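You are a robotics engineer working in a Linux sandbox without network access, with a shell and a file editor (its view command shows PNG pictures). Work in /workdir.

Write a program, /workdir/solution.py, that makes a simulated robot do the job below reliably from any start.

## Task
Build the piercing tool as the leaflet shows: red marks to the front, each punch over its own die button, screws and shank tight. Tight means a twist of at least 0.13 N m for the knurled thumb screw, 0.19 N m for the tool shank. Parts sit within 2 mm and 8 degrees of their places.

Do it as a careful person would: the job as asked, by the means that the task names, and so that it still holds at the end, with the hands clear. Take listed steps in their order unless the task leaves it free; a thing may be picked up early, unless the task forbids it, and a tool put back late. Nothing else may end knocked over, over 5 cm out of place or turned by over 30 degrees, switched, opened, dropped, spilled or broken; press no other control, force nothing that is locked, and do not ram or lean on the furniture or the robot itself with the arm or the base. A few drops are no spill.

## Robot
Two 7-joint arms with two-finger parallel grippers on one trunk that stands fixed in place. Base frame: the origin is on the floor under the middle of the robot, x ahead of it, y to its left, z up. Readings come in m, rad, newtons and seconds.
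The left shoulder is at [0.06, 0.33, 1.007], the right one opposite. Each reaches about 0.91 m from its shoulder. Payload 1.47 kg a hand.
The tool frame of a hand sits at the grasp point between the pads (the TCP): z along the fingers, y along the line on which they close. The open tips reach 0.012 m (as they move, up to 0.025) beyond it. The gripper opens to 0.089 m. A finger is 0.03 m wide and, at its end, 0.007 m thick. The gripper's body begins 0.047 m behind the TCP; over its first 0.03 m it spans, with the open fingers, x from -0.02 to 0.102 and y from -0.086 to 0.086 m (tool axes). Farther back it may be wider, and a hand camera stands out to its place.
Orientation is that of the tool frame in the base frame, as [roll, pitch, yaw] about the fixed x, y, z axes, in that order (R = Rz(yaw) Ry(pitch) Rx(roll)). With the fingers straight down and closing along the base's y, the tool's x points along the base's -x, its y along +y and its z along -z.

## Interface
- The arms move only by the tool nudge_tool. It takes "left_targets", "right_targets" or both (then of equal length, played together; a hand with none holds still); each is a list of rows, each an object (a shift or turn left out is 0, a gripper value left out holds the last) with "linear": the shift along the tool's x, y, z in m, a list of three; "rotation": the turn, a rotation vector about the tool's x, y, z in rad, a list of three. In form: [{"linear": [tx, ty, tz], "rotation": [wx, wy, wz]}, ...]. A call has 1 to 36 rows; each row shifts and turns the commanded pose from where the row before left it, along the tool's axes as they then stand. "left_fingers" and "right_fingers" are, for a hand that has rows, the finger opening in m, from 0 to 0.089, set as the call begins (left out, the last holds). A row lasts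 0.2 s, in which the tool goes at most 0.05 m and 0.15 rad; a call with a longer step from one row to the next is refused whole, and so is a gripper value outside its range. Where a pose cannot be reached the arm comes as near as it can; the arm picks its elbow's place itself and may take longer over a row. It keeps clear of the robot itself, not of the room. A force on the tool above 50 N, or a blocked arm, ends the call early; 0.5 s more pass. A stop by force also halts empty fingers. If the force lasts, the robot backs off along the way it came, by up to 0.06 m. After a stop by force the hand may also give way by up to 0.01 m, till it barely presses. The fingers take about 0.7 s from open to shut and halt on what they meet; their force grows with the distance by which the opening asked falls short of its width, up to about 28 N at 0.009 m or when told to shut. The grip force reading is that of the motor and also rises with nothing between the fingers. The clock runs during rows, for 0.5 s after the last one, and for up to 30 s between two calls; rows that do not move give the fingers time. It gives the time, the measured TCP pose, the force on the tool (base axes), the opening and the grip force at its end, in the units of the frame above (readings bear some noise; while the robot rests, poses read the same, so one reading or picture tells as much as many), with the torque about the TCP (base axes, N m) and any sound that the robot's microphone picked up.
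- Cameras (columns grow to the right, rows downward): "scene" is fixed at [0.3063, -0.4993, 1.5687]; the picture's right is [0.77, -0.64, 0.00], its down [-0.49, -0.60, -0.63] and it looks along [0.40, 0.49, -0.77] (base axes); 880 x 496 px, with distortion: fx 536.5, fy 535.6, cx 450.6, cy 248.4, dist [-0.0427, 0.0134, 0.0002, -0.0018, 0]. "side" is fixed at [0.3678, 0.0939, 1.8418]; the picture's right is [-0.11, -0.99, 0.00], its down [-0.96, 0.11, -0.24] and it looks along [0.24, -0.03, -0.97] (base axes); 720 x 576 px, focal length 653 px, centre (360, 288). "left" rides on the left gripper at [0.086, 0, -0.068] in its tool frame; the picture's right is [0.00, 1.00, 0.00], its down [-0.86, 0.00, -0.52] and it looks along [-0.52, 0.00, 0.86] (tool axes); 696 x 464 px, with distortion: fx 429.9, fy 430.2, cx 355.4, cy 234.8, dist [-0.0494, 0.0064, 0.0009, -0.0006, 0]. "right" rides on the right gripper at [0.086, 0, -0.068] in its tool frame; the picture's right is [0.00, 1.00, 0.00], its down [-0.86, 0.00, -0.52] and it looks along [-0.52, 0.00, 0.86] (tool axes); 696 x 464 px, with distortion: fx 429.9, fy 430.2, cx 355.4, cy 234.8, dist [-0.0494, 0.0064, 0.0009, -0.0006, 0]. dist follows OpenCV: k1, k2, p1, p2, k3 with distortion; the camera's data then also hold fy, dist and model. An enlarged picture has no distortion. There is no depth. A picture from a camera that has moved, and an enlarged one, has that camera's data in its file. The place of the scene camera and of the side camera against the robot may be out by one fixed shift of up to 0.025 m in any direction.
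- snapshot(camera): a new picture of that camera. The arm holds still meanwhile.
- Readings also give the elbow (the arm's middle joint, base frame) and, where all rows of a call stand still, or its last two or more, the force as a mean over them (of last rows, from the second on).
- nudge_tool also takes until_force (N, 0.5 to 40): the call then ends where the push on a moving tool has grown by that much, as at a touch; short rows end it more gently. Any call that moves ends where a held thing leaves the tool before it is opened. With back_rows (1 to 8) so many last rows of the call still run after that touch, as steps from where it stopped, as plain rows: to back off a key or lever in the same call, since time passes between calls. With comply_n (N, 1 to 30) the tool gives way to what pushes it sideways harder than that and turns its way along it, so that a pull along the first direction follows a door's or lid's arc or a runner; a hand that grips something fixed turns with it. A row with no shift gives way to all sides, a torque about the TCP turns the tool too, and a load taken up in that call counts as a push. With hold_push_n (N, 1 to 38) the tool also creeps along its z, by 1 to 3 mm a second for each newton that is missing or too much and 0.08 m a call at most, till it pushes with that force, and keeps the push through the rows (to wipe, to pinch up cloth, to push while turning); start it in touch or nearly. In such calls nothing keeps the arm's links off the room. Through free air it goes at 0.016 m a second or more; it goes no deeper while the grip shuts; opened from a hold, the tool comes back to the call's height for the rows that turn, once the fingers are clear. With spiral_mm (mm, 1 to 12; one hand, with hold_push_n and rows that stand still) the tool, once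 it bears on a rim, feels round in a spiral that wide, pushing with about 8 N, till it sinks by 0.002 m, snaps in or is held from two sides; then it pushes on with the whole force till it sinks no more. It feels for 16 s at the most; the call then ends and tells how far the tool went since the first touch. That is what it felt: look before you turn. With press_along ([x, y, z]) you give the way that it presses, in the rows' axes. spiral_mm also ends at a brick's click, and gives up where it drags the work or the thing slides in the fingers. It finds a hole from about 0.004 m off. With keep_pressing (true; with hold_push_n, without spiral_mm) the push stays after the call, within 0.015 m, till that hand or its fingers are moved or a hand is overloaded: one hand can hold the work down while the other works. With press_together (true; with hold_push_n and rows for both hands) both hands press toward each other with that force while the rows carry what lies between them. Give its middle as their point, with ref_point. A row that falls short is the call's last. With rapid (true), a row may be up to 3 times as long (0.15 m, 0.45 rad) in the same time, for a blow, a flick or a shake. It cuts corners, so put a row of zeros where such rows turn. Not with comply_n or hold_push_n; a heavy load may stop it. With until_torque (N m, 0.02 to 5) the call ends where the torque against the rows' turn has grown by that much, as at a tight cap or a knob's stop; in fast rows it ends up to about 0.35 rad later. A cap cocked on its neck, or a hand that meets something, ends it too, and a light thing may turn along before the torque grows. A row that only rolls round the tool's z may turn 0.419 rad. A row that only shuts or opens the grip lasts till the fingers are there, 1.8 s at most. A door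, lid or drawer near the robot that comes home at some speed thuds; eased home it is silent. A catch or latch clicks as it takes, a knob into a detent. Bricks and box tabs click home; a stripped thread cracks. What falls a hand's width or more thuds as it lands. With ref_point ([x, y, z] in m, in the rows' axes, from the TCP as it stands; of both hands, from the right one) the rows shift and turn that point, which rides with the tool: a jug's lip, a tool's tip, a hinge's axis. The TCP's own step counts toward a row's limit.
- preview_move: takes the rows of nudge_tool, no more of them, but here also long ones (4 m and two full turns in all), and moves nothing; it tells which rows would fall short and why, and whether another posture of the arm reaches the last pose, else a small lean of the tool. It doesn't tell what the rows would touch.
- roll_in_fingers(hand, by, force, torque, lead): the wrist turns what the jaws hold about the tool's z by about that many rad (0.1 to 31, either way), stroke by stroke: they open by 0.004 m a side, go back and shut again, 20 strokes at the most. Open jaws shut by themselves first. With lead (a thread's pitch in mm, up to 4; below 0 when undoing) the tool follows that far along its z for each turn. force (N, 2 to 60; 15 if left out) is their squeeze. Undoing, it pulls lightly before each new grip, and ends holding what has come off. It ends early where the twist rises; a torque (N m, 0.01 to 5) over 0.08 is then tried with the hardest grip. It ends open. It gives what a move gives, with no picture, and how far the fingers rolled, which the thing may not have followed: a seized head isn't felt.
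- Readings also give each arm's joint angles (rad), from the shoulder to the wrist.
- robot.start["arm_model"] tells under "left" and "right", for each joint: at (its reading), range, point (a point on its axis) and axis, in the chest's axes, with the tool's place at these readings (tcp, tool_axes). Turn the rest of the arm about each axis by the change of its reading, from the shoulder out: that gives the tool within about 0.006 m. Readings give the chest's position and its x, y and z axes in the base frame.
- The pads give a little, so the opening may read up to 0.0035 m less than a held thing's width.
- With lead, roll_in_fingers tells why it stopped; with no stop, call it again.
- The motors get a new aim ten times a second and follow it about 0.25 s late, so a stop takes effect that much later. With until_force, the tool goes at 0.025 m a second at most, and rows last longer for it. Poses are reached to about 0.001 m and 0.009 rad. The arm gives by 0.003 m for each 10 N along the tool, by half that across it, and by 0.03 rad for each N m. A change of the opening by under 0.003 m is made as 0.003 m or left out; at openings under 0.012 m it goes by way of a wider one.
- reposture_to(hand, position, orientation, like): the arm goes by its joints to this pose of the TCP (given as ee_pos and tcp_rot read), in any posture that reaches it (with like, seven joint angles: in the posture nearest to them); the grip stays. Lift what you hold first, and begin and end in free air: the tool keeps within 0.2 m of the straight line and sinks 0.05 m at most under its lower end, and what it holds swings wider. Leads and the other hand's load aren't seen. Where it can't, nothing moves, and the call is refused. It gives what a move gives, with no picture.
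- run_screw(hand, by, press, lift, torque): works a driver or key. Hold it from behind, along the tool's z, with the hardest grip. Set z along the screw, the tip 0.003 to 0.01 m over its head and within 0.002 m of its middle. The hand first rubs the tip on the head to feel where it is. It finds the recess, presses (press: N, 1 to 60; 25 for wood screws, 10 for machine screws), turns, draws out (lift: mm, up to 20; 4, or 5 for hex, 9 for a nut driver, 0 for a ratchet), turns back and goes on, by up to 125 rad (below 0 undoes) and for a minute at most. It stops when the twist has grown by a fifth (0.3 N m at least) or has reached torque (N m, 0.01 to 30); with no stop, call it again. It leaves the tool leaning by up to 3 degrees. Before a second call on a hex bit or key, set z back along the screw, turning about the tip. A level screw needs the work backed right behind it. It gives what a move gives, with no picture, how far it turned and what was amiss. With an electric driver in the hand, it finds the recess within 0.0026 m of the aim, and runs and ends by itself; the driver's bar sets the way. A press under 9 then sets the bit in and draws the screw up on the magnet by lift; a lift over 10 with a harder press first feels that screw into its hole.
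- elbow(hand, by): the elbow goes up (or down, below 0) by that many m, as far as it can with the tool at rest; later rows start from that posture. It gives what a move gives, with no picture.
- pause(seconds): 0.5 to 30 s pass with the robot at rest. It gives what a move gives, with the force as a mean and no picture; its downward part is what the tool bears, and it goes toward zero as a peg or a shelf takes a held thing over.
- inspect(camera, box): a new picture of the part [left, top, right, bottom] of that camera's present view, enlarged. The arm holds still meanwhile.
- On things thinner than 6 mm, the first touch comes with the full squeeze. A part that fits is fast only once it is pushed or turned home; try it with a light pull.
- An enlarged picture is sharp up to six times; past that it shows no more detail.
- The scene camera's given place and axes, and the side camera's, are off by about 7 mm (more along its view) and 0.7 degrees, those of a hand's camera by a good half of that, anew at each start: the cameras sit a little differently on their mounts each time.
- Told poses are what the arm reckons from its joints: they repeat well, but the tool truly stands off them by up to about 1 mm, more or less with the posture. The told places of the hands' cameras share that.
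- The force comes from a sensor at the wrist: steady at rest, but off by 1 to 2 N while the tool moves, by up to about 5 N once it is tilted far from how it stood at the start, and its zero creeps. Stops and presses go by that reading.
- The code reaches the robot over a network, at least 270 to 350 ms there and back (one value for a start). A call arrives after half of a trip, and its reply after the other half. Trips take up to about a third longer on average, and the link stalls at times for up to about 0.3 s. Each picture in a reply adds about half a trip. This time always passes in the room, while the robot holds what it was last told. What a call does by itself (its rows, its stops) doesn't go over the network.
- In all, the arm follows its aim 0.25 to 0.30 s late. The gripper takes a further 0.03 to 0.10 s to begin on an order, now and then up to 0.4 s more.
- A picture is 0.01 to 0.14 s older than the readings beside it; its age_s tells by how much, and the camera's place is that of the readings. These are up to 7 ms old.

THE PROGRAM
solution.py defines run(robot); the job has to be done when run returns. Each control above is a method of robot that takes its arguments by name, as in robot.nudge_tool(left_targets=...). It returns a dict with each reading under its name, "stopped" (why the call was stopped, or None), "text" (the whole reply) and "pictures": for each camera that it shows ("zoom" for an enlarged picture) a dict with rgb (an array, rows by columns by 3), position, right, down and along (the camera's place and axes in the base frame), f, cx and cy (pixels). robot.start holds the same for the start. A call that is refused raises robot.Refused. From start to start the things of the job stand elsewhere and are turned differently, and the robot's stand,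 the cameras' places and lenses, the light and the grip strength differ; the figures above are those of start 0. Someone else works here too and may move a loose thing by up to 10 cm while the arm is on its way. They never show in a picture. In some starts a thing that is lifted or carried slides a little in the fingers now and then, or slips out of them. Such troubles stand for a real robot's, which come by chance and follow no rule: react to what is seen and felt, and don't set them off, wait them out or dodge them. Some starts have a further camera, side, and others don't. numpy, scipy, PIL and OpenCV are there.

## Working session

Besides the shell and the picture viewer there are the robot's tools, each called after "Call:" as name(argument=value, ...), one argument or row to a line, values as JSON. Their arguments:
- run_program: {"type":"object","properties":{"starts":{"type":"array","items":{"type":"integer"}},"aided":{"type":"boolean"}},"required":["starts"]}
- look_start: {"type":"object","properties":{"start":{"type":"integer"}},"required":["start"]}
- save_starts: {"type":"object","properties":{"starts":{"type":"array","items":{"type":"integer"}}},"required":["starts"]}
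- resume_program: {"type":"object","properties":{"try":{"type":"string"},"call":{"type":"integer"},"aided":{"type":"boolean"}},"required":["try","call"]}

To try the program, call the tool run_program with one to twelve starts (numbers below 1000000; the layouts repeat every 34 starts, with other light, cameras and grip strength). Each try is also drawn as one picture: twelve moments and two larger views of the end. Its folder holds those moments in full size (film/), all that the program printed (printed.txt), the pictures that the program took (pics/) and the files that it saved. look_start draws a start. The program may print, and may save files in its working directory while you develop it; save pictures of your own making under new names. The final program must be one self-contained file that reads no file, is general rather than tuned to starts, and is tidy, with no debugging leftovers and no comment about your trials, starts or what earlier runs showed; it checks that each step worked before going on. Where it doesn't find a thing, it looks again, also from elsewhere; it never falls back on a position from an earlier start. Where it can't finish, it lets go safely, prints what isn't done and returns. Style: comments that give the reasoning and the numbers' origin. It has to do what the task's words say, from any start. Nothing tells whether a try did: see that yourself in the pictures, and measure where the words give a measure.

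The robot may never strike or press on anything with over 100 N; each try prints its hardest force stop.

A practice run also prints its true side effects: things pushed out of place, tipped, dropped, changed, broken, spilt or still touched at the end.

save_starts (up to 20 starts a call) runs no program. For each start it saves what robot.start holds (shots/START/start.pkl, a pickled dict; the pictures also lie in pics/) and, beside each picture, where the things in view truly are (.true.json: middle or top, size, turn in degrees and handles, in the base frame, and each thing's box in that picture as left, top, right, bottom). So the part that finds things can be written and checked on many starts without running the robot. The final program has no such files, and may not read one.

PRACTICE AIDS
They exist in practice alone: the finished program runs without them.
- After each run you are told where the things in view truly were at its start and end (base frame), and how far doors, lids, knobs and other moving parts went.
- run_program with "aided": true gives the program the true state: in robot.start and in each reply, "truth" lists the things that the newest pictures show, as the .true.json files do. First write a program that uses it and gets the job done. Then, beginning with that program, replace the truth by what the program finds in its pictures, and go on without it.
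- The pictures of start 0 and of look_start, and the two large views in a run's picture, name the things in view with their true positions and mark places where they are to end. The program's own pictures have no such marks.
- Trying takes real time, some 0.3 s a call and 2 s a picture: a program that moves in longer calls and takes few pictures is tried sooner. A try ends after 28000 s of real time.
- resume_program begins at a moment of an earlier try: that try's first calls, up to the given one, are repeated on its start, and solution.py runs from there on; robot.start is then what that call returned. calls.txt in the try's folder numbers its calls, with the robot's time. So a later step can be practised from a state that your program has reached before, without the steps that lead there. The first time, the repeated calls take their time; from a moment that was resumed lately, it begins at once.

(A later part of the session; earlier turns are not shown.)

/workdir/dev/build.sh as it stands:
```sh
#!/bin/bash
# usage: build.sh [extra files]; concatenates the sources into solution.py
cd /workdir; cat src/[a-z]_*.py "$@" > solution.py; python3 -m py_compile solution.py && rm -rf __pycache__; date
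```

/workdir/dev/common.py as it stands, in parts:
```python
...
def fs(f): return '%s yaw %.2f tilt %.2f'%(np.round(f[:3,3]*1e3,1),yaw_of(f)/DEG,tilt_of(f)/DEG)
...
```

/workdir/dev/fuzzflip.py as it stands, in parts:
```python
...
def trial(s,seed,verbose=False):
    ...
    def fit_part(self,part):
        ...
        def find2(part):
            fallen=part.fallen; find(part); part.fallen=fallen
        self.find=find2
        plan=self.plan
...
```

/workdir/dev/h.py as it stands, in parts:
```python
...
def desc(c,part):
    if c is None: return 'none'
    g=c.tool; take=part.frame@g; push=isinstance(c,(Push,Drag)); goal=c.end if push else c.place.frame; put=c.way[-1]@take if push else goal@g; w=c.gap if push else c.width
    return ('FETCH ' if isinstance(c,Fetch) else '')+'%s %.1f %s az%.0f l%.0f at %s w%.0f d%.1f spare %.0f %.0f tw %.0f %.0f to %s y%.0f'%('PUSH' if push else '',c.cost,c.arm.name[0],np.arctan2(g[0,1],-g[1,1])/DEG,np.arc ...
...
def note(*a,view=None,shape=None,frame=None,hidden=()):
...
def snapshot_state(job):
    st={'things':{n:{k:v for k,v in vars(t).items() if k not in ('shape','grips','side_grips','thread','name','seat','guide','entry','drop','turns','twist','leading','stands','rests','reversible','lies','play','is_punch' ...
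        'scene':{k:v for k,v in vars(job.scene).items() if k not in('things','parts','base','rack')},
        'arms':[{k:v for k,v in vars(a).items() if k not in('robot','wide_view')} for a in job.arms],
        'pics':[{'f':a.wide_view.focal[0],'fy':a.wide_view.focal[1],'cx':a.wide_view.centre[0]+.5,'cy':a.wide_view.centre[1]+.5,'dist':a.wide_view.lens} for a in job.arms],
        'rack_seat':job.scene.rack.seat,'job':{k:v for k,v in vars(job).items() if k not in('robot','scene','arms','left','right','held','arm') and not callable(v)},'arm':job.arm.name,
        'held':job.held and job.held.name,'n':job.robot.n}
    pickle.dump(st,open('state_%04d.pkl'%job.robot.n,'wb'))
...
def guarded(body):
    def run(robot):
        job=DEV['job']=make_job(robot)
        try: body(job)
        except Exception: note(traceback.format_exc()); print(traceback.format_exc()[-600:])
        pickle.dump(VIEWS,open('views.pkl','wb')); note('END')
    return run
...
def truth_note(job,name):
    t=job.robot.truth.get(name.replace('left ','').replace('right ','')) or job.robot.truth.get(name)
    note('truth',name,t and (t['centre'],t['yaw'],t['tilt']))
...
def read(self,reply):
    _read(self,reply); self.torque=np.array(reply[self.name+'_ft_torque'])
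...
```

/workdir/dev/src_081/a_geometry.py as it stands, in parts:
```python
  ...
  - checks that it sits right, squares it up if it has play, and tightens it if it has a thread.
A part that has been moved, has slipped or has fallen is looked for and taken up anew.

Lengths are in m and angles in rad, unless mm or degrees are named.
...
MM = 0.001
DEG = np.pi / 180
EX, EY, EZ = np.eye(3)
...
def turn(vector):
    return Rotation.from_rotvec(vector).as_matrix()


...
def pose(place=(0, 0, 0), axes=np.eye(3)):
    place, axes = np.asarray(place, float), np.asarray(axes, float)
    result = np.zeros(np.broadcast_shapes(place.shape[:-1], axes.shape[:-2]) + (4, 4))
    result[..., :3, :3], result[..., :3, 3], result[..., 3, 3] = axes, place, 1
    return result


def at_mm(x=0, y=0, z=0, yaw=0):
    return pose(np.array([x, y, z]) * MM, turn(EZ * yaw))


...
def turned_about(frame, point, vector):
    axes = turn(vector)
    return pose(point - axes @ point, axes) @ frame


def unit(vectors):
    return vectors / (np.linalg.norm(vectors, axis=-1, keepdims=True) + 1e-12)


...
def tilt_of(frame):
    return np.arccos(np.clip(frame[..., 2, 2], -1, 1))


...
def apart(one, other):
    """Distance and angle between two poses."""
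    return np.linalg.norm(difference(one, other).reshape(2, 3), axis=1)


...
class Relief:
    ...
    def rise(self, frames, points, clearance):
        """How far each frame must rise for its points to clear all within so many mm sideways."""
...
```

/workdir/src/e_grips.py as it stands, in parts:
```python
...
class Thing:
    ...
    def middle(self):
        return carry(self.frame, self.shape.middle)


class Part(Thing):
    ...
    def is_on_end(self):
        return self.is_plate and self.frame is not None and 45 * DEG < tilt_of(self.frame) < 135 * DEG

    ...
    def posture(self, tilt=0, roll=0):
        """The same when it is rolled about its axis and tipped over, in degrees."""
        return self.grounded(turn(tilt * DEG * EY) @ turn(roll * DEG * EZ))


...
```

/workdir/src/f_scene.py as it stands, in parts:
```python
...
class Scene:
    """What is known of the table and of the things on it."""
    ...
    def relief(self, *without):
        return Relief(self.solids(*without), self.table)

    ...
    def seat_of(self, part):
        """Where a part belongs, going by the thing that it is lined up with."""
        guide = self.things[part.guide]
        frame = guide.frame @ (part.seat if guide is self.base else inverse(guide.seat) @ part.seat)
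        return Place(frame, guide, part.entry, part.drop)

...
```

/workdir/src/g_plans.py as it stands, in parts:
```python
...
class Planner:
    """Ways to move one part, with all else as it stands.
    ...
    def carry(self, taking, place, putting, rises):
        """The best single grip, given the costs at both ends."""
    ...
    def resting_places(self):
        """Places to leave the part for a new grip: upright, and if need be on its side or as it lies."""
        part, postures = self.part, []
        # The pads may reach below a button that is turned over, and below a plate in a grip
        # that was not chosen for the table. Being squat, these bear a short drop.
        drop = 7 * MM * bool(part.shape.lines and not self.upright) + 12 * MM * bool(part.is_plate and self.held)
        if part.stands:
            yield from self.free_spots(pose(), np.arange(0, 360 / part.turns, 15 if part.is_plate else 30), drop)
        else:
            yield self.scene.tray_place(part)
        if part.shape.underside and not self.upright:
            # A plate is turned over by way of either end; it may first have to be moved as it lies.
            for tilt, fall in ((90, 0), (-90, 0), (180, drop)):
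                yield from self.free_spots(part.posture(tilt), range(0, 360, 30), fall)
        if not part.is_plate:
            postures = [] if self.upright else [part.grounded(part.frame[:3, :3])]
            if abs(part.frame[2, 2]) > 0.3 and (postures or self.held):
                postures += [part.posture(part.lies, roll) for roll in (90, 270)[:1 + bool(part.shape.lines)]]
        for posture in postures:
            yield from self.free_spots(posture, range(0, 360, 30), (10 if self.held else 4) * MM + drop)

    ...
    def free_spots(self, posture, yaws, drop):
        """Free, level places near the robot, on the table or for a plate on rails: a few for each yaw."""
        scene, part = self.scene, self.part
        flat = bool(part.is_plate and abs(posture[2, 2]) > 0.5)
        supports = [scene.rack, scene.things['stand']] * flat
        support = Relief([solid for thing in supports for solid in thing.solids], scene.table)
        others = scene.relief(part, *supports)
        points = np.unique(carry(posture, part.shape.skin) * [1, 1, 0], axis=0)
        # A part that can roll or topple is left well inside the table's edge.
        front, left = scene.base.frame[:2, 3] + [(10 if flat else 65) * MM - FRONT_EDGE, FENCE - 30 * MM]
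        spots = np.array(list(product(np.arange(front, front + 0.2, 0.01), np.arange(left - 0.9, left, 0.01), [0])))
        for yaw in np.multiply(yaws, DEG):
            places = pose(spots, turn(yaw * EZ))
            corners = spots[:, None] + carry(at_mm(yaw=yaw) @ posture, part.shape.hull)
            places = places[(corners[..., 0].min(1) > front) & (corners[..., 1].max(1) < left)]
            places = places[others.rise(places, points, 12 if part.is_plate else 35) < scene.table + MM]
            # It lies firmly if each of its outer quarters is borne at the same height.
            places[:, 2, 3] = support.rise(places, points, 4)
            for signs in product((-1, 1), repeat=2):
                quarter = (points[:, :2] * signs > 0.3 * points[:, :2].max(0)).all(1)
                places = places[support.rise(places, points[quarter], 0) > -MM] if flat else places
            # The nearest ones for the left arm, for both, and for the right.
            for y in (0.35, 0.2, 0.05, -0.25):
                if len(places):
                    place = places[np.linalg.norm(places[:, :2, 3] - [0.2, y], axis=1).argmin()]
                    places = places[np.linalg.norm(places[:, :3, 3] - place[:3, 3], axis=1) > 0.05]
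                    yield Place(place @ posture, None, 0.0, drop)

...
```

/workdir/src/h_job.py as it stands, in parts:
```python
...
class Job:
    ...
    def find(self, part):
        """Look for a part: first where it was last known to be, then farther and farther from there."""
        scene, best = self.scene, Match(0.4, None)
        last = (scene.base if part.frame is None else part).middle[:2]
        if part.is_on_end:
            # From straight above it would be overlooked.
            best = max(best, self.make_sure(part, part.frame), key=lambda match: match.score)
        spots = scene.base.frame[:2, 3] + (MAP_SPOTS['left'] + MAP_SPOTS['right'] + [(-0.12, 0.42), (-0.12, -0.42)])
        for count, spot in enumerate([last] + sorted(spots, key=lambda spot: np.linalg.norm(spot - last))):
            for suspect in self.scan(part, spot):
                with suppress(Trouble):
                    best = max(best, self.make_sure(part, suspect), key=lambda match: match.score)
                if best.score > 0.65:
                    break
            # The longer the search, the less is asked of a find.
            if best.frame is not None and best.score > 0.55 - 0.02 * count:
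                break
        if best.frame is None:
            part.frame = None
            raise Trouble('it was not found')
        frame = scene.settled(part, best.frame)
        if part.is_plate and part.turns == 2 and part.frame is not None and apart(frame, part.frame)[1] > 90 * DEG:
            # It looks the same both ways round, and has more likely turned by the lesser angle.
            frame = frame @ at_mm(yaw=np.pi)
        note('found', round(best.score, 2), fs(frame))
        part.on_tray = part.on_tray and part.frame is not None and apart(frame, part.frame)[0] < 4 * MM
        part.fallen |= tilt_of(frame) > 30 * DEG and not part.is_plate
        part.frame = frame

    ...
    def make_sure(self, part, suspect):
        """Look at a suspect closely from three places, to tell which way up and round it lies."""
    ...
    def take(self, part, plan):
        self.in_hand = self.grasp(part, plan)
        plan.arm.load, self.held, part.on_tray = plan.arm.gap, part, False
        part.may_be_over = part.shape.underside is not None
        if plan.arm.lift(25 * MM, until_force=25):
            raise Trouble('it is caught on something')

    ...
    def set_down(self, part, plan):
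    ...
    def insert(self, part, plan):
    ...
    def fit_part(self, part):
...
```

```bash
cd /workdir; cp -r src dev/src_086; python3 - <<'E'
import re
def rep(f,a,b):
    s=open(f).read(); assert s.count(a)==1,(f,a,s.count(a)); open(f,'w').write(s.replace(a,b))
rep('src/g_plans.py',"""            for tilt, fall in ((90, 0), (-90, 0), (180, drop)):
""","""            # One too thin to stand is leant a little past the upright, so that it comes down face up.
            steep = 85 if part.shape.middle[2] < 4 * MM else 90
            for tilt, fall in ((steep, 0), (-steep, 0), (180, drop)):
""")
rep('src/g_plans.py',"""        points = np.unique(carry(posture, part.shape.skin) * [1, 1, 0], axis=0)
        # A part that can roll or topple is left well inside the table's edge.
""","""        skin = carry(posture, part.shape.skin)
        if part.is_plate and not flat:
            # It is given the room that it would take on its underside, too.
            skin = np.vstack([skin, skin - skin[:, 2:] * posture[:3, 2]])
        points = np.unique(skin * [1, 1, 0], axis=0)
        outline = np.insert(cv2.convexHull(points[:, :2].astype(np.float32))[:, 0], 2, 0, 1)
        # A part that can roll or topple is left well inside the table's edge.
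""")
rep('src/g_plans.py',"carry(at_mm(yaw=yaw) @ posture, part.shape.hull)","carry(at_mm(yaw=yaw), outline)")
rep('src/e_grips.py',"45 * DEG < tilt_of(self.frame) < 135 * DEG","abs(tilt_of(self.frame) - 90 * DEG) < 3 * DEG")
rep('src/h_job.py',"""            best = max(best, self.make_sure(part, part.frame), key=lambda match: match.score)
        spots""","""            with suppress(Trouble):
                best = max(best, self.make_sure(part, part.frame), key=lambda match: match.score)
        spots""")
rep('src/a_geometry.py',"""A part that has been moved, has slipped or has fallen is looked for and taken up anew.
""","""A part that has been moved, has slipped or has fallen is looked for, set the right way up
and taken anew.
""")
rep('dev/fuzzflip.py',"""            fallen=part.fallen; find(part); part.fallen=fallen
""","""            if 80*DEG<tilt_of(part.frame)<88*DEG:
                f=part.frame; hull=carry(f,part.shape.hull); foot=hull[hull[:,2]<hull[:,2].min()+1e-4].mean(0); part.frame=turned_about(f,foot,unit(np.cross(f[:3,2],EZ))*tilt_of(f)); print('     toppled',fs(part.frame),'rise',sc.relief(part).rise(part.frame,part.shape.skin,0))
            fallen=part.fallen; find(part); part.fallen=fallen
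""")
E
cat dev/common.py | head -30; export OMP_NUM_THREADS=1 OPENBLAS_NUM_THREADS=1; (timeout 280 python3 dev/fuzzflip.py 0 1 9 > /tmp/ffA.txt 2>&1 &) ; timeout 280 python3 dev/fuzzflip.py 1 2 9 > /tmp/ffB.txt 2>&1; sleep 3; cat /tmp/ffA.txt /tmp/ffB.txt | cut -c1-170
```

```text
import sys,glob,pickle,json,os,time
src=''.join(open(f).read() for f in sorted(glob.glob('/workdir/src/[a-z]_*.py')))
exec(compile(src,'solution_src','exec'))
sys.path.insert(0,'/workdir/dev')
from mont import mont
np.set_printoptions(precision=3,suppress=True,linewidth=160)
def campose(p):
    u,_,vt=np.linalg.svd(np.stack([p['right'],p['down'],p['along']],1)); return pose(p['position'],u@vt)
def draw(view,items,scale=1):
    im=view.rgb[...,::-1].astype(np.uint8).copy()
    if scale!=1: im=cv2.resize(im,None,fx=scale,fy=scale,interpolation=cv2.INTER_CUBIC)
    for it in items:
        shape,frame=it[:2]; hid=it[2] if len(it)>2 else ()
        pts,ac,f,w,_=measure_edges(view,shape,frame,0.4*MM,list(hid)+(view.fingers if shape is not PADS else []))
        if len(pts)==0: continue
        for p,ww in zip(view.project(pts),w):
            q=((p+0.5)*scale-0.5)*16
            cv2.circle(im,(int(q[0]),int(q[1])),14,(0,int(255*min(1,ww*2)),int(255*max(0,1-ww*2))),-1,cv2.LINE_AA,4)
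    return im
def loadpics(run):
    out=[]
    for f in sorted(glob.glob(run+'/pics/*.png')):
        p=json.load(open(f[:-4]+'.json')); p['rgb']=cv2.imread(f)[...,::-1].copy(); p['file']=os.path.basename(f); out.append(p)
    return out
def asview(d):
    v=View.__new__(View); v.__dict__.update(d); return v
def rectify(v,frame,xr,yr,ppm=4,grid=10,gamma=1):
    xs=np.arange(xr[0],xr[1],1/ppm); ys=np.arange(yr[1],yr[0],-1/ppm)
    X,Y=np.meshgrid(xs,ys); P=carry(frame,np.stack([X,Y,0*X],-1)*MM)
    im=(255*(sample(v.rgb,v.project(P))/255)**gamma)[...,::-1].astype(np.uint8).copy(); o=im.copy()
>> 0 0 stripper plate [668.6 213.8 751.2] yaw 166.20 tilt 180.00 base 0.03
     Carry 17.0 left lean 50 -> -40 tw 9 -> -7 tip [-12.   0.  -5.] to [566.7 260.  797.2] yaw 0.00 tilt 90.00 cpu 5.3
     Carry 4.8 right lean -65 -> 25 tw -92 -> -70 tip [ 6. -0. 13.] to [710.7  30.  780.2] yaw -90.00 tilt 0.00 cpu 0.1
0 done t 78 {'x': 2, 'reposture': 2, 'nudge': 25, 'elbow': 1} ymax [-0.18 -0.21] [] cpu 8
    stripper plate  17.0 l az-0 l-50 at [-15   0  -3] w56 d0.0 spare 244 21 tw 9 -7 to [567 260 797] y90
>> 1 0 die plate [664.1 215.6 752.2] yaw 72.28 tilt 180.00 base 0.03
     Carry 20.8 right lean 40 -> -50 tw -47 -> 49 tip [ 6. -0. -3.] to [ 583.9 -385.6  797.2] yaw 120.00 tilt 90.00 cpu 5.4
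     Carry 12.6 left lean 60 -> -30 tw 21 -> 55 tip [ 2. -0.  8.] to [595.7 350.  757.2] yaw 120.00 tilt 0.00 cpu 4.0
     Carry 4.0 left lean -20 -> -20 tw 56 -> -107 tip [ 0. -0.  8.] to [710.7  30.  767.2] yaw -90.00 tilt 0.00 cpu 0.1
1 done t 111 {'x': 2, 'reposture': 2, 'nudge': 36, 'elbow': 3} ymax [-0.16 -0.21] [] cpu 12
    die plate  20.8 r az180 l-40 at [ 8  0 -1] w56 d0.0 spare 32 40 tw -47 49 to [ 584 -386  797] y-150
    die plate  12.6 l az180 l-30 at [4 0 4] w56 d0.0 spare 20 113 tw 21 55 to [596 350 757] y-150
>> 2 0 stripper plate [695.2 195.6 751.2] yaw 29.69 tilt 180.00 base 0.03
     Carry 22.1 left lean -0 -> -0 tw -41 -> 51 tip [16. -0.  5.] to [525.7 -30.  751.2] yaw -90.00 tilt 180.00 cpu 3.8
     Carry 13.1 right lean 40 -> -50 tw -81 -> 52 tip [-6.  0. -4.] to [ 583.7 -345.2  797.2] yaw -60.00 tilt 90.00 cpu 3.9
     Carry 4.5 right lean -65 -> 25 tw -81 -> -71 tip [ 6. -0. 13.] to [710.7  30.  780.2] yaw -90.00 tilt 0.00 cpu 0.1
2 done t 121 {'x': 2, 'reposture': 2, 'nudge': 40, 'elbow': 3} ymax [-0.21 -0.22] [] cpu 11
    stripper plate  22.1 l az180 l0 at [16  0  8] w56 d0.0 spare 64 126 tw -41 51 to [526 -30 751] y0
    stripper plate  13.1 r az-0 l-40 at [-8  0 -1] w56 d0.0 spare 235 55 tw -81 52 to [ 584 -345  797] y30
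>> 3 0 stripper plate [715.7 489.5 751.2] yaw -23.09 tilt 180.00 base 0.03
     Drag 22.9 left lean 45 -> 45 tw -78 -> -110 tip [-0. -0. -8.] to [646.4 449.5 751.2] yaw 16.91 tilt 180.00 cpu 4.4
     Carry 21.0 left lean 40 -> -50 tw -11 -> -98 tip [-2. -0. -4.] to [590.7 -44.  797.2] yaw -90.00 tilt 90.00 cpu 3.5
     Carry 10.3 right lean -45 -> 45 tw 94 -> -37 tip [ 4.  0. 14.] to [545.7 350.  757.2] yaw 75.00 tilt 0.00 cpu 3.8
     Carry 2.1 left lean 20 -> 20 tw -84 -> 73 tip [-3.  0. 10.] to [710.7  30.  780.2] yaw -90.00 tilt 0.00 cpu 0.1
3 done t 157 {'x': 2, 'reposture': 2, 'nudge': 52, 'elbow': 5} ymax [-0.15 -0.15] [] cpu 16
    stripper plate PUSH 22.9 l az90 l-45 at [  0   4 -12] w89 d0.0 spare 134 77 tw -78 -110 to [646 449 751] y107
    stripper plate  21.0 l az180 l-40 at [ 0  0 -1] w56 d0.0 spare 268 164 tw -11 -98 to [591 -44 797] y0
    stripper plate  10.3 r az0 l45 at [ 7  0 12] w56 d0.0 spare 186 33 tw 94 -37 to [546 350 757] y165
>> 4 0 stripper plate [816.  137.2 751.2] yaw 100.57 tilt 180.00 base 0.13
     Drag 21.5 left lean 45 -> 45 tw -29 -> -54 tip [-2. 14. -8.] to [850.6 157.2 751.2] yaw 120.57 tilt 180.00 cpu 4.8
     Carry 24.1 left lean 50 -> 50 tw 75 -> 68 tip [ 4.  0. -5.] to [ 525.7 -270.   751.2] yaw 90.00 tilt 180.00 cpu 4.0
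     Carry 14.4 right lean 50 -> -40 tw -108 -> 36 tip [ 4. -0. -5.] to [ 575.9 -243.   797.2] yaw 150.00 tilt 90.00 cpu 4.6
     Carry 4.5 left lean -65 -> 25 tw 117 -> 82 tip [-6.  0. 13.] to [710.7 130.  780.2] yaw -90.00 tilt 0.00 cpu 0.1
4 done t 175 {'x': 2, 'reposture': 3, 'nudge': 57, 'elbow': 3} ymax [-0.23 -0.2 ] [] cpu 18
    stripper plate PUSH 21.5 l az-80 l-45 at [ -2  10 -12] w89 d0.0 spare 80 35 tw -29 -54 to [851 157 751] y-149
    stripper plate  24.1 l az-0 l-50 at [ 1  0 -3] w56 d0.0 spare 26 95 tw 75 68 to [ 526 -270  751] y-180
    stripper plate  14.4 r az180 l-50 at [ 7  0 -3] w56 d0.0 spare 232 43 tw -108 36 to [ 576 -243  797] y-120
    no route [-1.73 -0.59  1.75  3.1  -0.4  -1.17  0.62] [ 525.7 -279.5  850.8] yaw 90.00 tilt 130.00
>> 5 0 stripper plate [739.2 218.9 751.2] yaw -98.93 tilt 180.00 base 0.03
     Carry 23.9 left lean -0 -> -0 tw 90 -> -65 tip [-8. -0.  5.] to [565.7 -20.  751.2] yaw 30.00 tilt 180.00 cpu 3.1
     Carry 14.2 right lean 50 -> -40 tw 5 -> 25 tip [ 4. -0. -5.] to [ 575.9 -363.   797.2] yaw 150.00 tilt 90.00 cpu 3.0
     Carry 4.1 left lean -65 -> 25 tw 113 -> 75 tip [-6.  0. 13.] to [710.7  30.  780.2] yaw -90.00 tilt 0.00 cpu 0.1
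5 done t 125 {'x': 2, 'reposture': 2, 'nudge': 41, 'elbow': 2} ymax [-0.2  -0.22] [] cpu 9
    stripper plate  23.9 l az180 l0 at [-8  0  8] w56 d0.0 spare 37 113 tw 90 -65 to [566 -20 751] y120
    stripper plate  14.2 r az180 l-50 at [ 7  0 -3] w56 d0.0 spare 277 30 tw 5 25 to [ 576 -363  797] y-120
>> 6 0 die plate [620.5 154.2 752.2] yaw 83.64 tilt 180.00 base 0.03
     Carry 23.5 left lean 40 -> -50 tw 98 -> -86 tip [ 2.  0. -3.] to [ 583.9 -174.4  797.2] yaw 60.00 tilt 90.00 cpu 3.7
     Carry 11.8 right lean -60 -> 30 tw 91 -> -34 tip [-3.  0. 10.] to [575.7 270.  757.2] yaw -105.00 tilt 0.00 cpu 4.1
     Carry 4.2 left lean -20 -> -20 tw -73 -> -107 tip [ 0. -0.  8.] to [710.7  30.  767.2] yaw -90.00 tilt 0.00 cpu 0.1
6 done t 116 {'x': 2, 'reposture': 2, 'nudge': 38, 'elbow': 2} ymax [-0.13 -0.2 ] [] cpu 11
    die plate  23.5 l az-0 l-40 at [ 0  0 -1] w56 d0.0 spare 143 17 tw 98 -86 to [ 584 -174  797] y150
    die plate  11.8 r az180 l30 at [-5  0  7] w56 d0.0 spare 301 39 tw 91 -34 to [576 270 757] y-15
>> 7 0 stripper plate [836.7 174.  751.2] yaw -72.67 tilt 180.00 base 0.03
     Drag 18.9 left lean 35 -> 35 tw -13 -> -29 tip [  5. -14.  -5.] to [819.4 164.  751.2] yaw -62.67 tilt 180.00 cpu 5.0
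     Carry 11.9 left lean 50 -> -40 tw 78 -> -42 tip [ 4. -0. -5.] to [575.9 183.  797.2] yaw -150.00 tilt 90.00 cpu 4.1
     Carry 3.0 left lean -65 -> 25 tw 85 -> 75 tip [-6.  0. 13.] to [710.7  30.  780.2] yaw -90.00 tilt 0.00 cpu 0.2
7 done t 115 {'x': 2, 'reposture': 2, 'nudge': 39, 'elbow': 3} ymax [-0.12 -0.18] [] cpu 12
    stripper plate PUSH 18.9 l az110 l-35 at [  4 -11 -10] w89 d0.0 spare 49 59 tw -13 -29 to [819 164 751] y27
    stripper plate  11.9 l az180 l-50 at [ 7  0 -3] w56 d0.0 spare 44 42 tw 78 -42 to [576 183 797] y-60
>> 0 1 packing plate [625.9 -24.  745.2] yaw -96.66 tilt 180.00 base 0.03
     Drag 18.5 left lean 35 -> 35 tw -25 -> -21 tip [ 3. -1. -5.] to [605.9 -24.  745.2] yaw -100.66 tilt 180.00 cpu 4.1
     Carry 19.7 right lean 40 -> -55 tw -73 -> 52 tip [-6.  0. -8.] to [ 582.2 -352.6  797. ] yaw -60.00 tilt 85.00 cpu 3.5
     toppled [ 608.7 -398.4  739.2] yaw -60.00 tilt 0.00 rise -5.960464477539063e-08
     Carry 11.3 right lean -20 -> -20 tw 48 -> 112 tip [-3.  0. 10.] to [710.7  30.  761.2] yaw -90.00 tilt 0.00 cpu 0.1
0 done t 130 {'x': 2, 'reposture': 2, 'nudge': 44, 'elbow': 3} ymax [-0.2  -0.18] [] cpu 12
    packing plate PUSH 18.5 l az100 l-35 at [  2   2 -10] w89 d0.0 spare 181 200 tw -25 -21 to [606 -24 745] y-11
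    packing plate  19.7 r az-0 l-40 at [-8  0 -5] w56 d0.0 spare 181 37 tw -73 52 to [ 582 -353  797] y30
    packing plate  11.3 r az0 l-20 at [-4  0  7] w56 d0.0 spare 113 19 tw 48 112 to [711  30 761] y0
>> 1 1 stripper plate [626.5 455.6 751.2] yaw -149.44 tilt 180.00 base 0.03
     Carry 21.3 left lean 40 -> 40 tw -35 -> -64 tip [ 2.  0. -4.] to [665.7 220.  751.2] yaw -150.00 tilt 180.00 cpu 4.4
     Carry 12.6 right lean 40 -> -50 tw 21 -> 49 tip [-6.  0. -4.] to [ 583.7 -385.2  797.2] yaw -60.00 tilt 90.00 cpu 3.7
     Carry 4.5 right lean -65 -> 25 tw -82 -> -71 tip [ 6. -0. 13.] to [710.7  30.  780.2] yaw -90.00 tilt 0.00 cpu 0.1
1 done t 120 {'x': 2, 'reposture': 2, 'nudge': 40, 'elbow': 4} ymax [-0.2  -0.15] [] cpu 12
    stripper plate  21.3 l az-0 l-40 at [ 0  0 -1] w56 d0.0 spare 280 216 tw -35 -64 to [666 220 751] y-60
    stripper plate  12.6 r az-0 l-40 at [-8  0 -1] w56 d0.0 spare 43 40 tw 21 49 to [ 584 -385  797] y30
>> 2 1 die plate [778.7 199.9 752.2] yaw -44.79 tilt 180.00 base 0.03
     Carry 26.9 left lean 15 -> 15 tw 39 -> -43 tip [ 2. -0.  2.] to [555.7 -50.  752.2] yaw -0.00 tilt 180.00 cpu 4.7
     Carry 19.5 right lean 40 -> -50 tw 52 -> 52 tip [ 6. -0. -3.] to [ 583.9 -345.6  797.2] yaw 120.00 tilt 90.00 cpu 4.7
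     Carry 11.3 left lean 60 -> -30 tw 26 -> 41 tip [ 2. -0.  8.] to [605.7 340.  757.2] yaw 135.00 tilt 0.00 cpu 4.3
     Carry 3.9 left lean -20 -> -20 tw 42 -> -107 tip [ 0. -0.  8.] to [710.7  30.  767.2] yaw -90.00 tilt 0.00 cpu 0.1
2 done t 153 {'x': 2, 'reposture': 3, 'nudge': 53, 'elbow': 2} ymax [-0.13 -0.2 ] [] cpu 18
    die plate  26.9 l az180 l-15 at [3 0 5] w56 d0.0 spare 46 150 tw 39 -43 to [556 -50 752] y90
    die plate  19.5 r az180 l-40 at [ 8  0 -1] w56 d0.0 spare 272 55 tw 52 52 to [ 584 -346  797] y-150
    no route [ 0.72  0.63  0.15  2.02  1.51 -0.58 -0.84] [ 591.9 -359.4  895.2] yaw -60.00 tilt 130.00
    die plate  11.3 l az180 l-30 at [4 0 4] w56 d0.0 spare 51 75 tw 26 41 to [606 340 757] y-135
>> 3 1 packing plate [833.2 -29.  745.2] yaw 113.35 tilt 180.00 base 0.03
     Drag 36.3 left lean 45 -> 45 tw -13 -> -19 tip [ 29.   4. -17.] to [843.2 -11.7 745.2] yaw 117.35 tilt 180.00 cpu 4.1
     Carry 32.7 left lean 50 -> -45 tw 68 -> -103 tip [ 20.  -0. -10.] to [590.7 -47.  797. ] yaw 90.00 tilt 85.00 cpu 3.8
     toppled [590.7   5.9 739.2] yaw 90.00 tilt 0.00 rise -5.960464477539063e-08
     Carry 7.0 left lean -20 -> -20 tw 54 -> -107 tip [ 3. -0. 10.] to [710.7  30.  761.2] yaw -90.00 tilt 0.00 cpu 0.1
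3 done t 129 {'x': 2, 'reposture': 2, 'nudge': 43, 'elbow': 3} ymax [-0.18 -0.17] [] cpu 12
    packing plate PUSH 36.3 l az-50 l-45 at [ 26   8 -12] w30 d0.0 spare 45 43 tw -13 -19 to [843 -12 745] y-153
    packing plate  32.7 l az-0 l-50 at [17  0 -7] w56 d0.0 spare 10 163 tw 68 -103 to [591 -47 797] y-180
    packing plate  7.0 l az180 l-20 at [4 0 7] w56 d0.0 spare 51 40 tw 54 -107 to [711  30 761] y0
>> 4 1 stripper plate [811.6 152.3 751.2] yaw -101.11 tilt 180.00 base 0.13
     Drag 27.1 left lean 35 -> 35 tw 12 -> -32 tip [  3. -29.  -5.] to [811.6 152.3 751.2] yaw -71.11 tilt 180.00 cpu 4.9
     Carry 19.6 left lean 50 -> -40 tw 83 -> 13 tip [20. -0. -5.] to [566.7 450.  797.2] yaw 180.00 tilt 90.00 cpu 4.1
     Carry 3.7 left lean -65 -> 25 tw -101 -> 82 tip [-6.  0. 13.] to [710.7 130.  780.2] yaw -90.00 tilt 0.00 cpu 0.1
4 done t 120 {'x': 2, 'reposture': 2, 'nudge': 40, 'elbow': 2} ymax [-0.21 -0.13] [] cpu 12
    stripper plate PUSH 27.1 l az100 l-35 at [  2 -26 -10] w89 d0.0 spare 56 51 tw 12 -32 to [812 152 751] y19
    stripper plate  19.6 l az180 l-50 at [23  0 -3] w56 d0.0 spare 23 15 tw 83 13 to [567 450 797] y-90
>> 5 1 die plate [831.1  39.7 752.2] yaw -53.47 tilt 180.00 base 0.03
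     Carry 34.3 left lean 40 -> 40 tw 49 -> -59 tip [22. -0. -3.] to [555.7 -60.  752.2] yaw -0.00 tilt 180.00 cpu 3.9
     Carry 20.1 right lean 40 -> -50 tw 51 -> 50 tip [ 6. -0. -3.] to [ 583.9 -375.6  797.2] yaw 120.00 tilt 90.00 cpu 3.3
     Carry 12.0 left lean 60 -> -30 tw 22 -> 68 tip [ 2. -0.  8.] to [585.7 360.  757.2] yaw 105.00 tilt 0.00 cpu 3.3
     Carry 4.1 left lean -20 -> -20 tw 70 -> -107 tip [ 0. -0.  8.] to [710.7  30.  767.2] yaw -90.00 tilt 0.00 cpu 0.1
5 done t 156 {'x': 2, 'reposture': 3, 'nudge': 53, 'elbow': 3} ymax [-0.12 -0.2 ] [] cpu 14
    die plate  34.3 l az180 l-40 at [24  0 -1] w56 d0.0 spare 6 189 tw 49 -59 to [556 -60 752] y90
    die plate  20.1 r az180 l-40 at [ 8  0 -1] w56 d0.0 spare 278 44 tw 51 50 to [ 584 -376  797] y-150
    no route [ 0.69  0.61  0.17  2.06  1.46 -0.58 -0.8 ] [ 591.9 -389.4  895.2] yaw -60.00 tilt 130.00
    die plate  12.0 l az180 l-30 at [4 0 4] w56 d0.0 spare 28 156 tw 22 68 to [586 360 757] y-165
>> 6 1 die plate [606.  150.2 752.2] yaw -86.58 tilt 180.00 base 0.03
     Carry 24.2 left lean 50 -> -40 tw 95 -> 7 tip [12. -0. -5.] to [567.2 400.  797.2] yaw 180.00 tilt 90.00 cpu 4.2
     Carry 11.4 left lean 60 -> -30 tw 46 -> 35 tip [ 2. -0.  8.] to [575.7 280.  757.2] yaw 135.00 tilt 0.00 cpu 4.6
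     Carry 3.9 left lean -20 -> -20 tw 36 -> -107 tip [ 0. -0.  8.] to [710.7  30.  767.2] yaw -90.00 tilt 0.00 cpu 0.2
6 done t 99 {'x': 2, 'reposture': 2, 'nudge': 35, 'elbow': 1} ymax [-0.13 -0.14] [] cpu 12
    die plate  24.2 l az180 l-50 at [15  0 -2] w56 d0.0 spare 184 21 tw 95 7 to [567 400 797] y-90
    die plate  11.4 l az180 l-30 at [4 0 4] w56 d0.0 spare 374 93 tw 46 35 to [576 280 757] y-135
>> 7 1 packing plate [809.  -34.2 745.2] yaw -108.09 tilt 180.00 base 0.03
     Drag 30.9 left lean 45 -> 45 tw -11 -> -6 tip [-32.  -5. -17.] to [809.  -54.2 745.2] yaw -112.09 tilt 180.00 cpu 3.3
     Carry 25.0 right lean 40 -> -55 tw -66 -> 49 tip [-14.   0.  -8.] to [ 582.2 -382.6  797. ] yaw -60.00 tilt 85.00 cpu 2.6
     toppled [ 608.7 -428.4  739.2] yaw -60.00 tilt 0.00 rise -5.960464477539063e-08
     Carry 11.2 right lean -20 -> -20 tw 45 -> 112 tip [-3.  0. 10.] to [710.7  30.  761.2] yaw -90.00 tilt 0.00 cpu 0.1
7 done t 131 {'x': 2, 'reposture': 2, 'nudge': 44, 'elbow': 2} ymax [-0.18 -0.17] [] cpu 10
    packing plate PUSH 30.9 l az90 l-45 at [-32 -10 -12] w30 d0.0 spare 45 35 tw -11 -6 to [809 -54 745] y-22
    packing plate  25.0 r az-0 l-40 at [-16   0  -5] w56 d0.0 spare 13 25 tw -66 49 to [ 582 -383  797] y30
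    packing plate  11.2 r az0 l-20 at [-4  0  7] w56 d0.0 spare 105 19 tw 45 112 to [711  30 761] y0
>> 8 1 die plate [597.3 276.6 752.2] yaw -105.09 tilt 180.00 base 0.13
     Carry 18.7 left lean 30 -> -60 tw 111 -> -62 tip [-2. -0. -2.] to [583.9 225.6 797.2] yaw -120.00 tilt 90.00 cpu 4.4
     Carry 9.0 left lean -55 -> 35 tw 80 -> -2 tip [ 5.  0. 13.] to [655.7 -30.  739.2] yaw -30.00 tilt 0.00 cpu 4.4
     Carry 1.5 left lean 10 -> 10 tw -1 -> 76 tip [11.  0.  8.] to [710.7 130.  767.2] yaw -90.00 tilt 0.00 cpu 0.2
8 done t 106 {'x': 2, 'reposture': 2, 'nudge': 35, 'elbow': 2} ymax [-0.28 -0.22] [] cpu 11
    die plate  18.7 l az180 l-30 at [0 0 2] w56 d0.0 spare 146 64 tw 111 -62 to [584 226 797] y-30
    die plate  9.0 l az0 l35 at [ 7  0 10] w56 d0.0 spare 212 155 tw 80 -2 to [656 -30 739] y60
```

```bash
cd /workdir; ls runs/086_start110/*.pkl; tail -22 runs/086_start110/log.txt | cut -c1-200; ls dev | grep -v "^[em][0-9]" | tr '\n' ' '; cat dev/st.sh dev/state.* 2>/dev/null | head -20
```

```text
runs/086_start110/state_0038.pkl
runs/086_start110/state_0064.pkl
runs/086_start110/state_0150.pkl
runs/086_start110/views.pkl
150 found 0.8 [586.  269.7 744.6] yaw -105.16 tilt 180.00
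150   truth [([586.0, 270.0, 743.0], -105.0, 180)] mid [586.  269.7 741.6] [-0.  0. -1.]
150 truth packing plate ([0.586, 0.27, 0.743], -105.0, 180)
150 Traceback (most recent call last):
  File "solution.py", line 2701, in run
    try: body(job)
         ~~~~^^^^^
  File "solution.py", line 2757, in body
    note('done',job.fit_part(part))
                ~~~~~~~~~~~~^^^^^^
  File "solution.py", line 2599, in fit_part
    self.advance(part)
    ~~~~~~~~~~~~^^^^^^
  File "solution.py", line 2748, in adv
    count[0]+=1; snapshot_state(job)
                 ~~~~~~~~~~~~~~^^^^^
  File "solution.py", line 2676, in snapshot_state
    pickle.dump(st,open('state_%04d.pkl'%job.robot.n,'wb'))
    ~~~~~~~~~~~^^^^^^^^^^^^^^^^^^^^^^^^^^^^^^^^^^^^^^^^^^^^
_pickle.PicklingError: Can't pickle <class '<run_path>.Scene'>: import of module '<run_path>' failed

150 END
addlay.py brief.sh btn.pkl build.sh common.py dry.py dryall.sh ed.py falls.py final.sh final_061.py final_063.py final_081.py fuzzflip.py fuzzmove.py h.py k1.py kin0.py knurl.py layouts.pkl lib0.py lint.py mont.py p.py shot110 src_027 src_030 src_040 src_041 src_042 src_044 src_046 src_048 src_050 src_051 src_056 src_057 src_058 src_060 src_061 src_063 src_066 src_074 src_075 src_081 src_086 st.py state.sh sum.sh threads.py true35.pkl true41.pkl #!/bin/bash
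# usage: state.sh RUN N  -> dev/st.py
cd /workdir; python3 -c "
import sys,zlib,base64
print('STATE=',base64.b64encode(zlib.compress(open('$1/state_%04d.pkl'%$2,'rb').read())))" > dev/st.py
```

```bash
cd /workdir; dev/state.sh runs/086_start110 64; cat > dev/m103.py <<'E'
def flip_over(job,part):
    sc=job.scene; init=Planner.__init__; seat_of=Scene.seat_of
    pl=Planner(job.arms,sc,part); spots=list(pl.free_spots(part.posture(180),[75,105,255,285],0.0))
    spot=min(spots,key=lambda p:np.linalg.norm(p.frame[:2,3]-[0.6,sc.base.frame[1,3]+0.15]))
    def init2(s,arms,scene,p,held=None,choice=None):
        init(s,arms,scene,p,held,p.grips+p.side_grips+[held]*bool(held)); s.upright=False
    Planner.__init__=init2; Scene.seat_of=lambda s,p:spot if p is part else seat_of(s,p)
    try:
        for k in range(3):
            plan=job.plan(part,0); note('FORTH',desc(plan,part))
            job.take(part,plan); job.set_down(part,plan); truth_note(job,part.name)
            if part.is_on_end or part.is_over: break
    finally: Planner.__init__=init; Scene.seat_of=seat_of
    job.find(part)
def body(job):
    sc=job.scene
    for a in job.arms: a.read(job.robot.start); a.aim=a.tool; a.parked=apart(a.tool,a.park)[0]<0.03
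    for p in sc.parts[:2]: p.frame=sc.seat_of(p).frame; p.seated=p.done=True; p.on_tray=False
    job.arm=job.right if job.left.parked else job.left
    advance=job.advance; count=[0]
    def adv(part):
        count[0]+=1; snapshot_state(job)
        if count[0]>8 or job.troubles>2: raise RuntimeError('cap')
        advance(part); truth_note(job,part.name)
    job.advance=adv
    part=sc.parts[2]; part.frame=pose([0.586,0.2697,0.7452],turn(-105.16*DEG*EZ)@turn(np.pi*EX)); part.may_be_over=True
    note('done',job.fit_part(part))
    part=sc.parts[3]; job.troubles=0
    for a in job.arms: a.tried=[]
    flip_over(job,part)
    note('done',job.fit_part(part))
run=guarded(body)
E
dev/build.sh dev/st.py dev/h.py dev/m103.py
```

```text
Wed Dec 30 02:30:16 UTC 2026
```

Call:
resume_program(
  try="086_start110",
  call=153,
  aided=true,
)

```text
start 110: the program ran to its end; ended at 708 s after 130 calls; force stops 0; side effects: none; picture: runs/087_start110/film.png
truly, at the start (base frame, m): packing plate middle [0.553, 0.427, 0.761], turned -98.0 degrees; die plate middle [0.638, 0.414, 0.764], turned -98.0 degrees; stripper plate middle [0.891, 0.412, 0.746], turned 90.0 degrees; punch holder middle [0.74, 0.471, 0.771], turned 75.0 degrees; backing plate middle [0.561, 0.101, 0.762], turned -82.0 degrees; round die button middle [0.596, -0.134, 0.77], turned -84.0 degrees; round punch middle [0.655, -0.128, 0.772], turned -84.0 degrees; square die button middle [0.602, -0.184, 0.77], turned -84.0 degrees; square punch middle [0.66, -0.178, 0.772], turned -84.0 degrees; oblong die button middle [0.607, -0.234, 0.77], turned -84.0 degrees; oblong punch middle [0.666, -0.228, 0.772], turned -84.0 degrees; triangular die button middle [0.612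, -0.284, 0.77], turned -84.0 degrees; triangular punch middle [0.671, -0.277, 0.772], turned -84.0 degrees; dowel pin middle [0.71, -0.122, 0.769], turned -84.0 degrees; die spring middle [0.769, -0.116, 0.792], turned -84.0 degrees; dowel pin middle [0.715, -0.172, 0.769], turned -84.0 degrees
truly, at the end (base frame, m): packing plate middle [0.711, 0.13, 0.771], turned -89.0 degrees; die plate middle [0.638, 0.414, 0.764], turned -98.0 degrees; stripper plate middle [0.891, 0.412, 0.746], turned 90.0 degrees; punch holder middle [0.74, 0.471, 0.771], turned 75.0 degrees; backing plate middle [0.561, 0.101, 0.762], turned -82.0 degrees; round die button middle [0.596, -0.134, 0.77], turned -84.0 degrees; round punch middle [0.655, -0.128, 0.772], turned -84.0 degrees; square die button middle [0.602, -0.184, 0.77], turned -84.0 degrees; square punch middle [0.66, -0.178, 0.772], turned -84.0 degrees; oblong die button middle [0.607, -0.234, 0.77], turned -84.0 degrees; oblong punch middle [0.666, -0.228, 0.772], turned -84.0 degrees; triangular die button middle [0.612, -0.284, 0.77], turned -84.0 degrees; triangular punch middle [0.671, -0.277, 0.772], turned -84.0 degrees; dowel pin middle [0.692, 0.161, 0.773], turned -100.0 degrees; die spring middle [0.769, -0.116, 0.792], turned -84.0 degrees; dowel pin middle [0.717, 0.095, 0.766], turned -132.0 degrees
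packing plate: it is not where it was
packing plate: it has not gone right down
packing plate: it has not gone right down
Traceback (most recent call last):
  File "solution.py", line 2710, in run
    try: body(job)
         ~~~~^^^^^
  File "solution.py", line 2764, in body
    note('done',job.fit_part(part))
                ~~~~~~~~~~~~^^^^^^
  File "solution.py", line 2608, in fit_part
    self.advance(part)
    ~~~~~~~~~~~~^^^^^^
  File "solution.py", line 2760, in adv
    if count[0]>8 or job.troubles>2: raise RuntimeError('cap')
                                     ^^^^^^^^^^^^^^^^^^^^^^^^^
RuntimeError: cap
```

```bash
cd /workdir; cut -c1-220 runs/087_start110/log.txt; ls runs/087_start110
```

```text
64 packing plate  16.8 l az180 l-50 at [ 7  0 -7] w56 d0.0 spare 123 94 tw 115 -61 to [582 222 796] y-30
65 no route [ 0.5   0.24 -0.42  2.93 -0.1  -0.99  0.13] [588.5 278.9 850.3] yaw -105.16 tilt 130.00
69 seen [ 0.25 -0.39  0.05] [-0.01 -0.02  0.  ] 0.02
69 TROUBLE packing plate it is not where it was
74 wide [0.59 0.27]
75 suspect 0.75 [649.7 257.6 738.3] yaw 58.23 tilt 2.33
76 suspect 0.57 [637.6 413.3 764.1] yaw -98.31 tilt 0.66
77 suspect 0.54 [633.3 400.7 783.8] yaw -98.36 tilt 16.55
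83 sure 0.75 [649.7 257.4 738.2] yaw 58.28 tilt 0.81
83 sure 0.75 [649.7 257.4 738.2] yaw 58.28 tilt 0.81
83 sure 0.75 [649.7 257.4 738.2] yaw 58.28 tilt 0.81
83 found 0.75 [649.7 257.4 738.6] yaw 58.28 tilt 0.00
83   truth [([650.0, 258.0, 743.0], 58.0, 0)] mid [649.7 257.4 741.6] [0. 0. 1.]
83 packing plate PUSH 17.9 l az-70 l45 at [ 3 -9 18] w89 d0.0 spare 262 270 tw 11 36 to [640 275 739] y138
85 seen [ 0.2  -0.31 -0.84] [ 0.02 -0.61 -0.02] 0.79
88 seen [ 0.08 -0.02 -0.31] [-0.14 -0.06 -0.17] 0.8
89 down [ 0.51  0.   -0.4 ] [ 0.23  0.29 -0.14] [0.6 0.7 0.2] None
90 dragged [ 2.7 -1.6 13.8] None [3.05 0.24 3.68] [-0.05  0.86 -0.19] [639.7 274.7 738.6] yaw 48.28 tilt 0.00
100 mapped [-0.36  0.09 -0.  ] [-0.    0.    0.08] [642.2 276.3 737.5] yaw 50.91 tilt 0.37 [637.7 414.5 756.3] yaw -98.15 tilt 2.78 [891.  411.6 737.9] yaw 89.40 tilt 0.43 [739.9 467.8 752.3] yaw 74.58 tilt 8.54 [561.4 1
102 wide [0.64 0.28]
103 suspect 0.79 [642. 276. 738.] yaw 50.88 tilt 1.84
109 sure 0.75 [641.8 275.7 738. ] yaw 50.83 tilt 0.43
109 sure 0.75 [641.8 275.7 738. ] yaw 50.83 tilt 0.43
109 sure 0.75 [641.8 275.7 738. ] yaw 50.83 tilt 0.43
109 found 0.75 [641.8 275.7 738.6] yaw 50.83 tilt 0.00
109   truth [([642.0, 276.0, 743.0], 51.0, 0)] mid [641.8 275.7 741.6] [0. 0. 1.]
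109 truth packing plate ([0.642, 0.276, 0.743], 51.0, 0)
109 packing plate  3.1 l az0 l10 at [12  0  4] w56 d4.6 spare 159 53 tw -59 76 to [711 130 761] y-0
111 seen [-1.19  0.25 -2.25] [ 0.46  0.36 -0.06] 0.88
114 seen [-0.12  0.2   0.68] [-0.22 -0.4  -0.09] 0.86
115 down [-0.22  0.84 -0.23] [ 0.07 -0.22 -0.1 ] [-0.2  0.4  0.3] None
116 shut [ 1.6 -0.1  2. ] 0.056
120 held [ 0.58 -0.08 -0.6 ] [-0.08  0.   -0.07] 0.76
120 guide [-0.34  0.47 -0.17] [ 0.  0. -0.] 0.85
125 held [0.03 0.05 0.01] [-0.05 -0.05  0.08] 0.73
125 guide [-0.27  0.53 -0.6 ] [ 0.    0.   -0.08] 0.81
125 miss [ 0.44  1.34 38.13] [-0.22 -0.01  0.11]
130 went to [ 0.76  0.62 18.92] [-0.13 -0.21  0.03] [ 0.7 -1.6 -1.9] stopped in row 12 (l
131 went to [ 0.78  0.44 18.51] [-0.24 -0.27  0.24] [-0.1 -2.7 -1.7] stopped in row 4 (le
133 TROUBLE packing plate it has not gone right down
137 wide [0.71 0.13]
138 suspect 0.77 [712.5 129.1 778.1] yaw -90.66 tilt 12.32
139 suspect 0.78 [712.6 129.2 777.7] yaw -90.67 tilt 11.54
145 sure 0.78 [712.4 129.  779.4] yaw -90.73 tilt 12.42
145 sure 0.78 [712.4 129.  779.4] yaw -90.73 tilt 12.42
145 sure 0.78 [712.4 129.  779.4] yaw -90.73 tilt 12.42
145 found 0.78 [712.4 129.  779.4] yaw -90.73 tilt 12.42
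145   truth [([713.0, 129.0, 784.0], -91.0, 12)] mid [712.7 128.5 782.3] [ 0.11 -0.18  0.98]
145 packing plate  13.6 l az0 l30 at [-2  0  9] w56 d0.0 spare 34 348 tw 78 -4 to [556 310 739] y90
147 seen [-0.19  0.35 -0.42] [ 0.59  0.01 -0.03] 0.83
150 seen [-0.11 -0.08 -0.14] [0.07 0.   0.01] 0.83
151 down [-0.49 -0.23  0.07] [ 0.16 -0.36  0.06] [ 0.3 -0.4 -0.5] None
152 shut [ 0.4 -0.7 -0.8] 0.056
156 held [-0.2  -0.05 -0.15] [-0.19 -0.11  0.41] 0.68
158 set down [ 0.14 -0.41 -0.4 ] [-0.05 -0.25  0.05] [ 0.1  0.4 -2.3] stopped in row 20 (l
160 truth packing plate ([0.557, 0.31, 0.743], 0.0, 0)
160 packing plate  3.0 l az0 l10 at [12  0  4] w56 d4.6 spare 262 53 tw -3 76 to [711 130 761] y-0
162 seen [ 0.14 -0.22 -1.67] [0.44 0.62 0.  ] 0.86
165 seen [-0.69  0.04 -0.18] [-0.44 -0.04  0.12] 0.88
166 down [ 0.32  0.27 -0.49] [-0.07 -0.11 -0.32] [ 0.1  0.1 -0.2] None
167 shut [0.4 1.1 2.7] 0.056
170 held [ 0.28 -0.05 -0.17] [-0.05  0.06  0.03] 0.75
170 guide [-0.32  0.59 -0.42] [ 0.    0.   -0.08] 0.85
176 held [-0.    0.04  0.  ] [-0.01 -0.02  0.06] 0.73
176 guide [-0.43  0.69 -0.65] [ 0.   -0.   -0.12] 0.84
176 miss [-0.11  0.71 38.03] [-0.05 -0.05  0.28]
181 went to [0.13 0.91 9.22] [ 0.32 -0.16  0.2 ] [-2.7  0.6  3.9] None
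183 TROUBLE packing plate it has not gone right down
187 wide [0.71 0.13]
188 suspect 0.82 [711.  130.2 764.7] yaw -88.85 tilt 5.80
194 sure 0.81 [710.9 129.9 765.8] yaw -88.92 tilt 5.64
194 sure 0.81 [710.9 129.9 765.8] yaw -88.92 tilt 5.64
194 sure 0.81 [710.9 129.9 765.8] yaw -88.92 tilt 5.64
194 found 0.81 [710.9 129.9 765.8] yaw -88.92 tilt 5.64
194   truth [([711.0, 130.0, 771.0], -89.0, 6)] mid [711.1 130.1 768.7] [0.07 0.07 1.  ]
194 Traceback (most recent call last):
  File "solution.py", line 2710, in run
    try: body(job)
         ~~~~^^^^^
  File "solution.py", line 2764, in body
    note('done',job.fit_part(part))
                ~~~~~~~~~~~~^^^^^^
  File "solution.py", line 2608, in fit_part
    self.advance(part)
    ~~~~~~~~~~~~^^^^^^
  File "solution.py", line 2760, in adv
    if count[0]>8 or job.troubles>2: raise RuntimeError('cap')
                                     ^^^^^^^^^^^^^^^^^^^^^^^^^
RuntimeError: cap

194 END
calls.txt
film
film.png
log.txt
n0069_seen.jpg
n0074_wide.jpg
n0075_suspect.jpg
n0076_suspect.jpg
n0077_suspect.jpg
n0083_sure.jpg
n0085_seen.jpg
n0088_seen.jpg
n0100_mapped.jpg
n0102_wide.jpg
n0103_suspect.jpg
n0109_sure.jpg
n0111_seen.jpg
n0114_seen.jpg
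n0120_guide.jpg
n0120_held.jpg
n0125_guide.jpg
n0125_held.jpg
n0137_wide.jpg
n0138_suspect.jpg
n0139_suspect.jpg
n0145_sure.jpg
n0147_seen.jpg
n0150_seen.jpg
n0156_held.jpg
n0162_seen.jpg
n0165_seen.jpg
n0170_guide.jpg
n0170_held.jpg
n0176_guide.jpg
n0176_held.jpg
n0187_wide.jpg
n0188_suspect.jpg
n0194_sure.jpg
pics
printed.txt
solution.py
state_0064.pkl
state_0083.pkl
state_0109.pkl
state_0145.pkl
state_0160.pkl
state_0194.pkl
trace.txt
views.pkl
```

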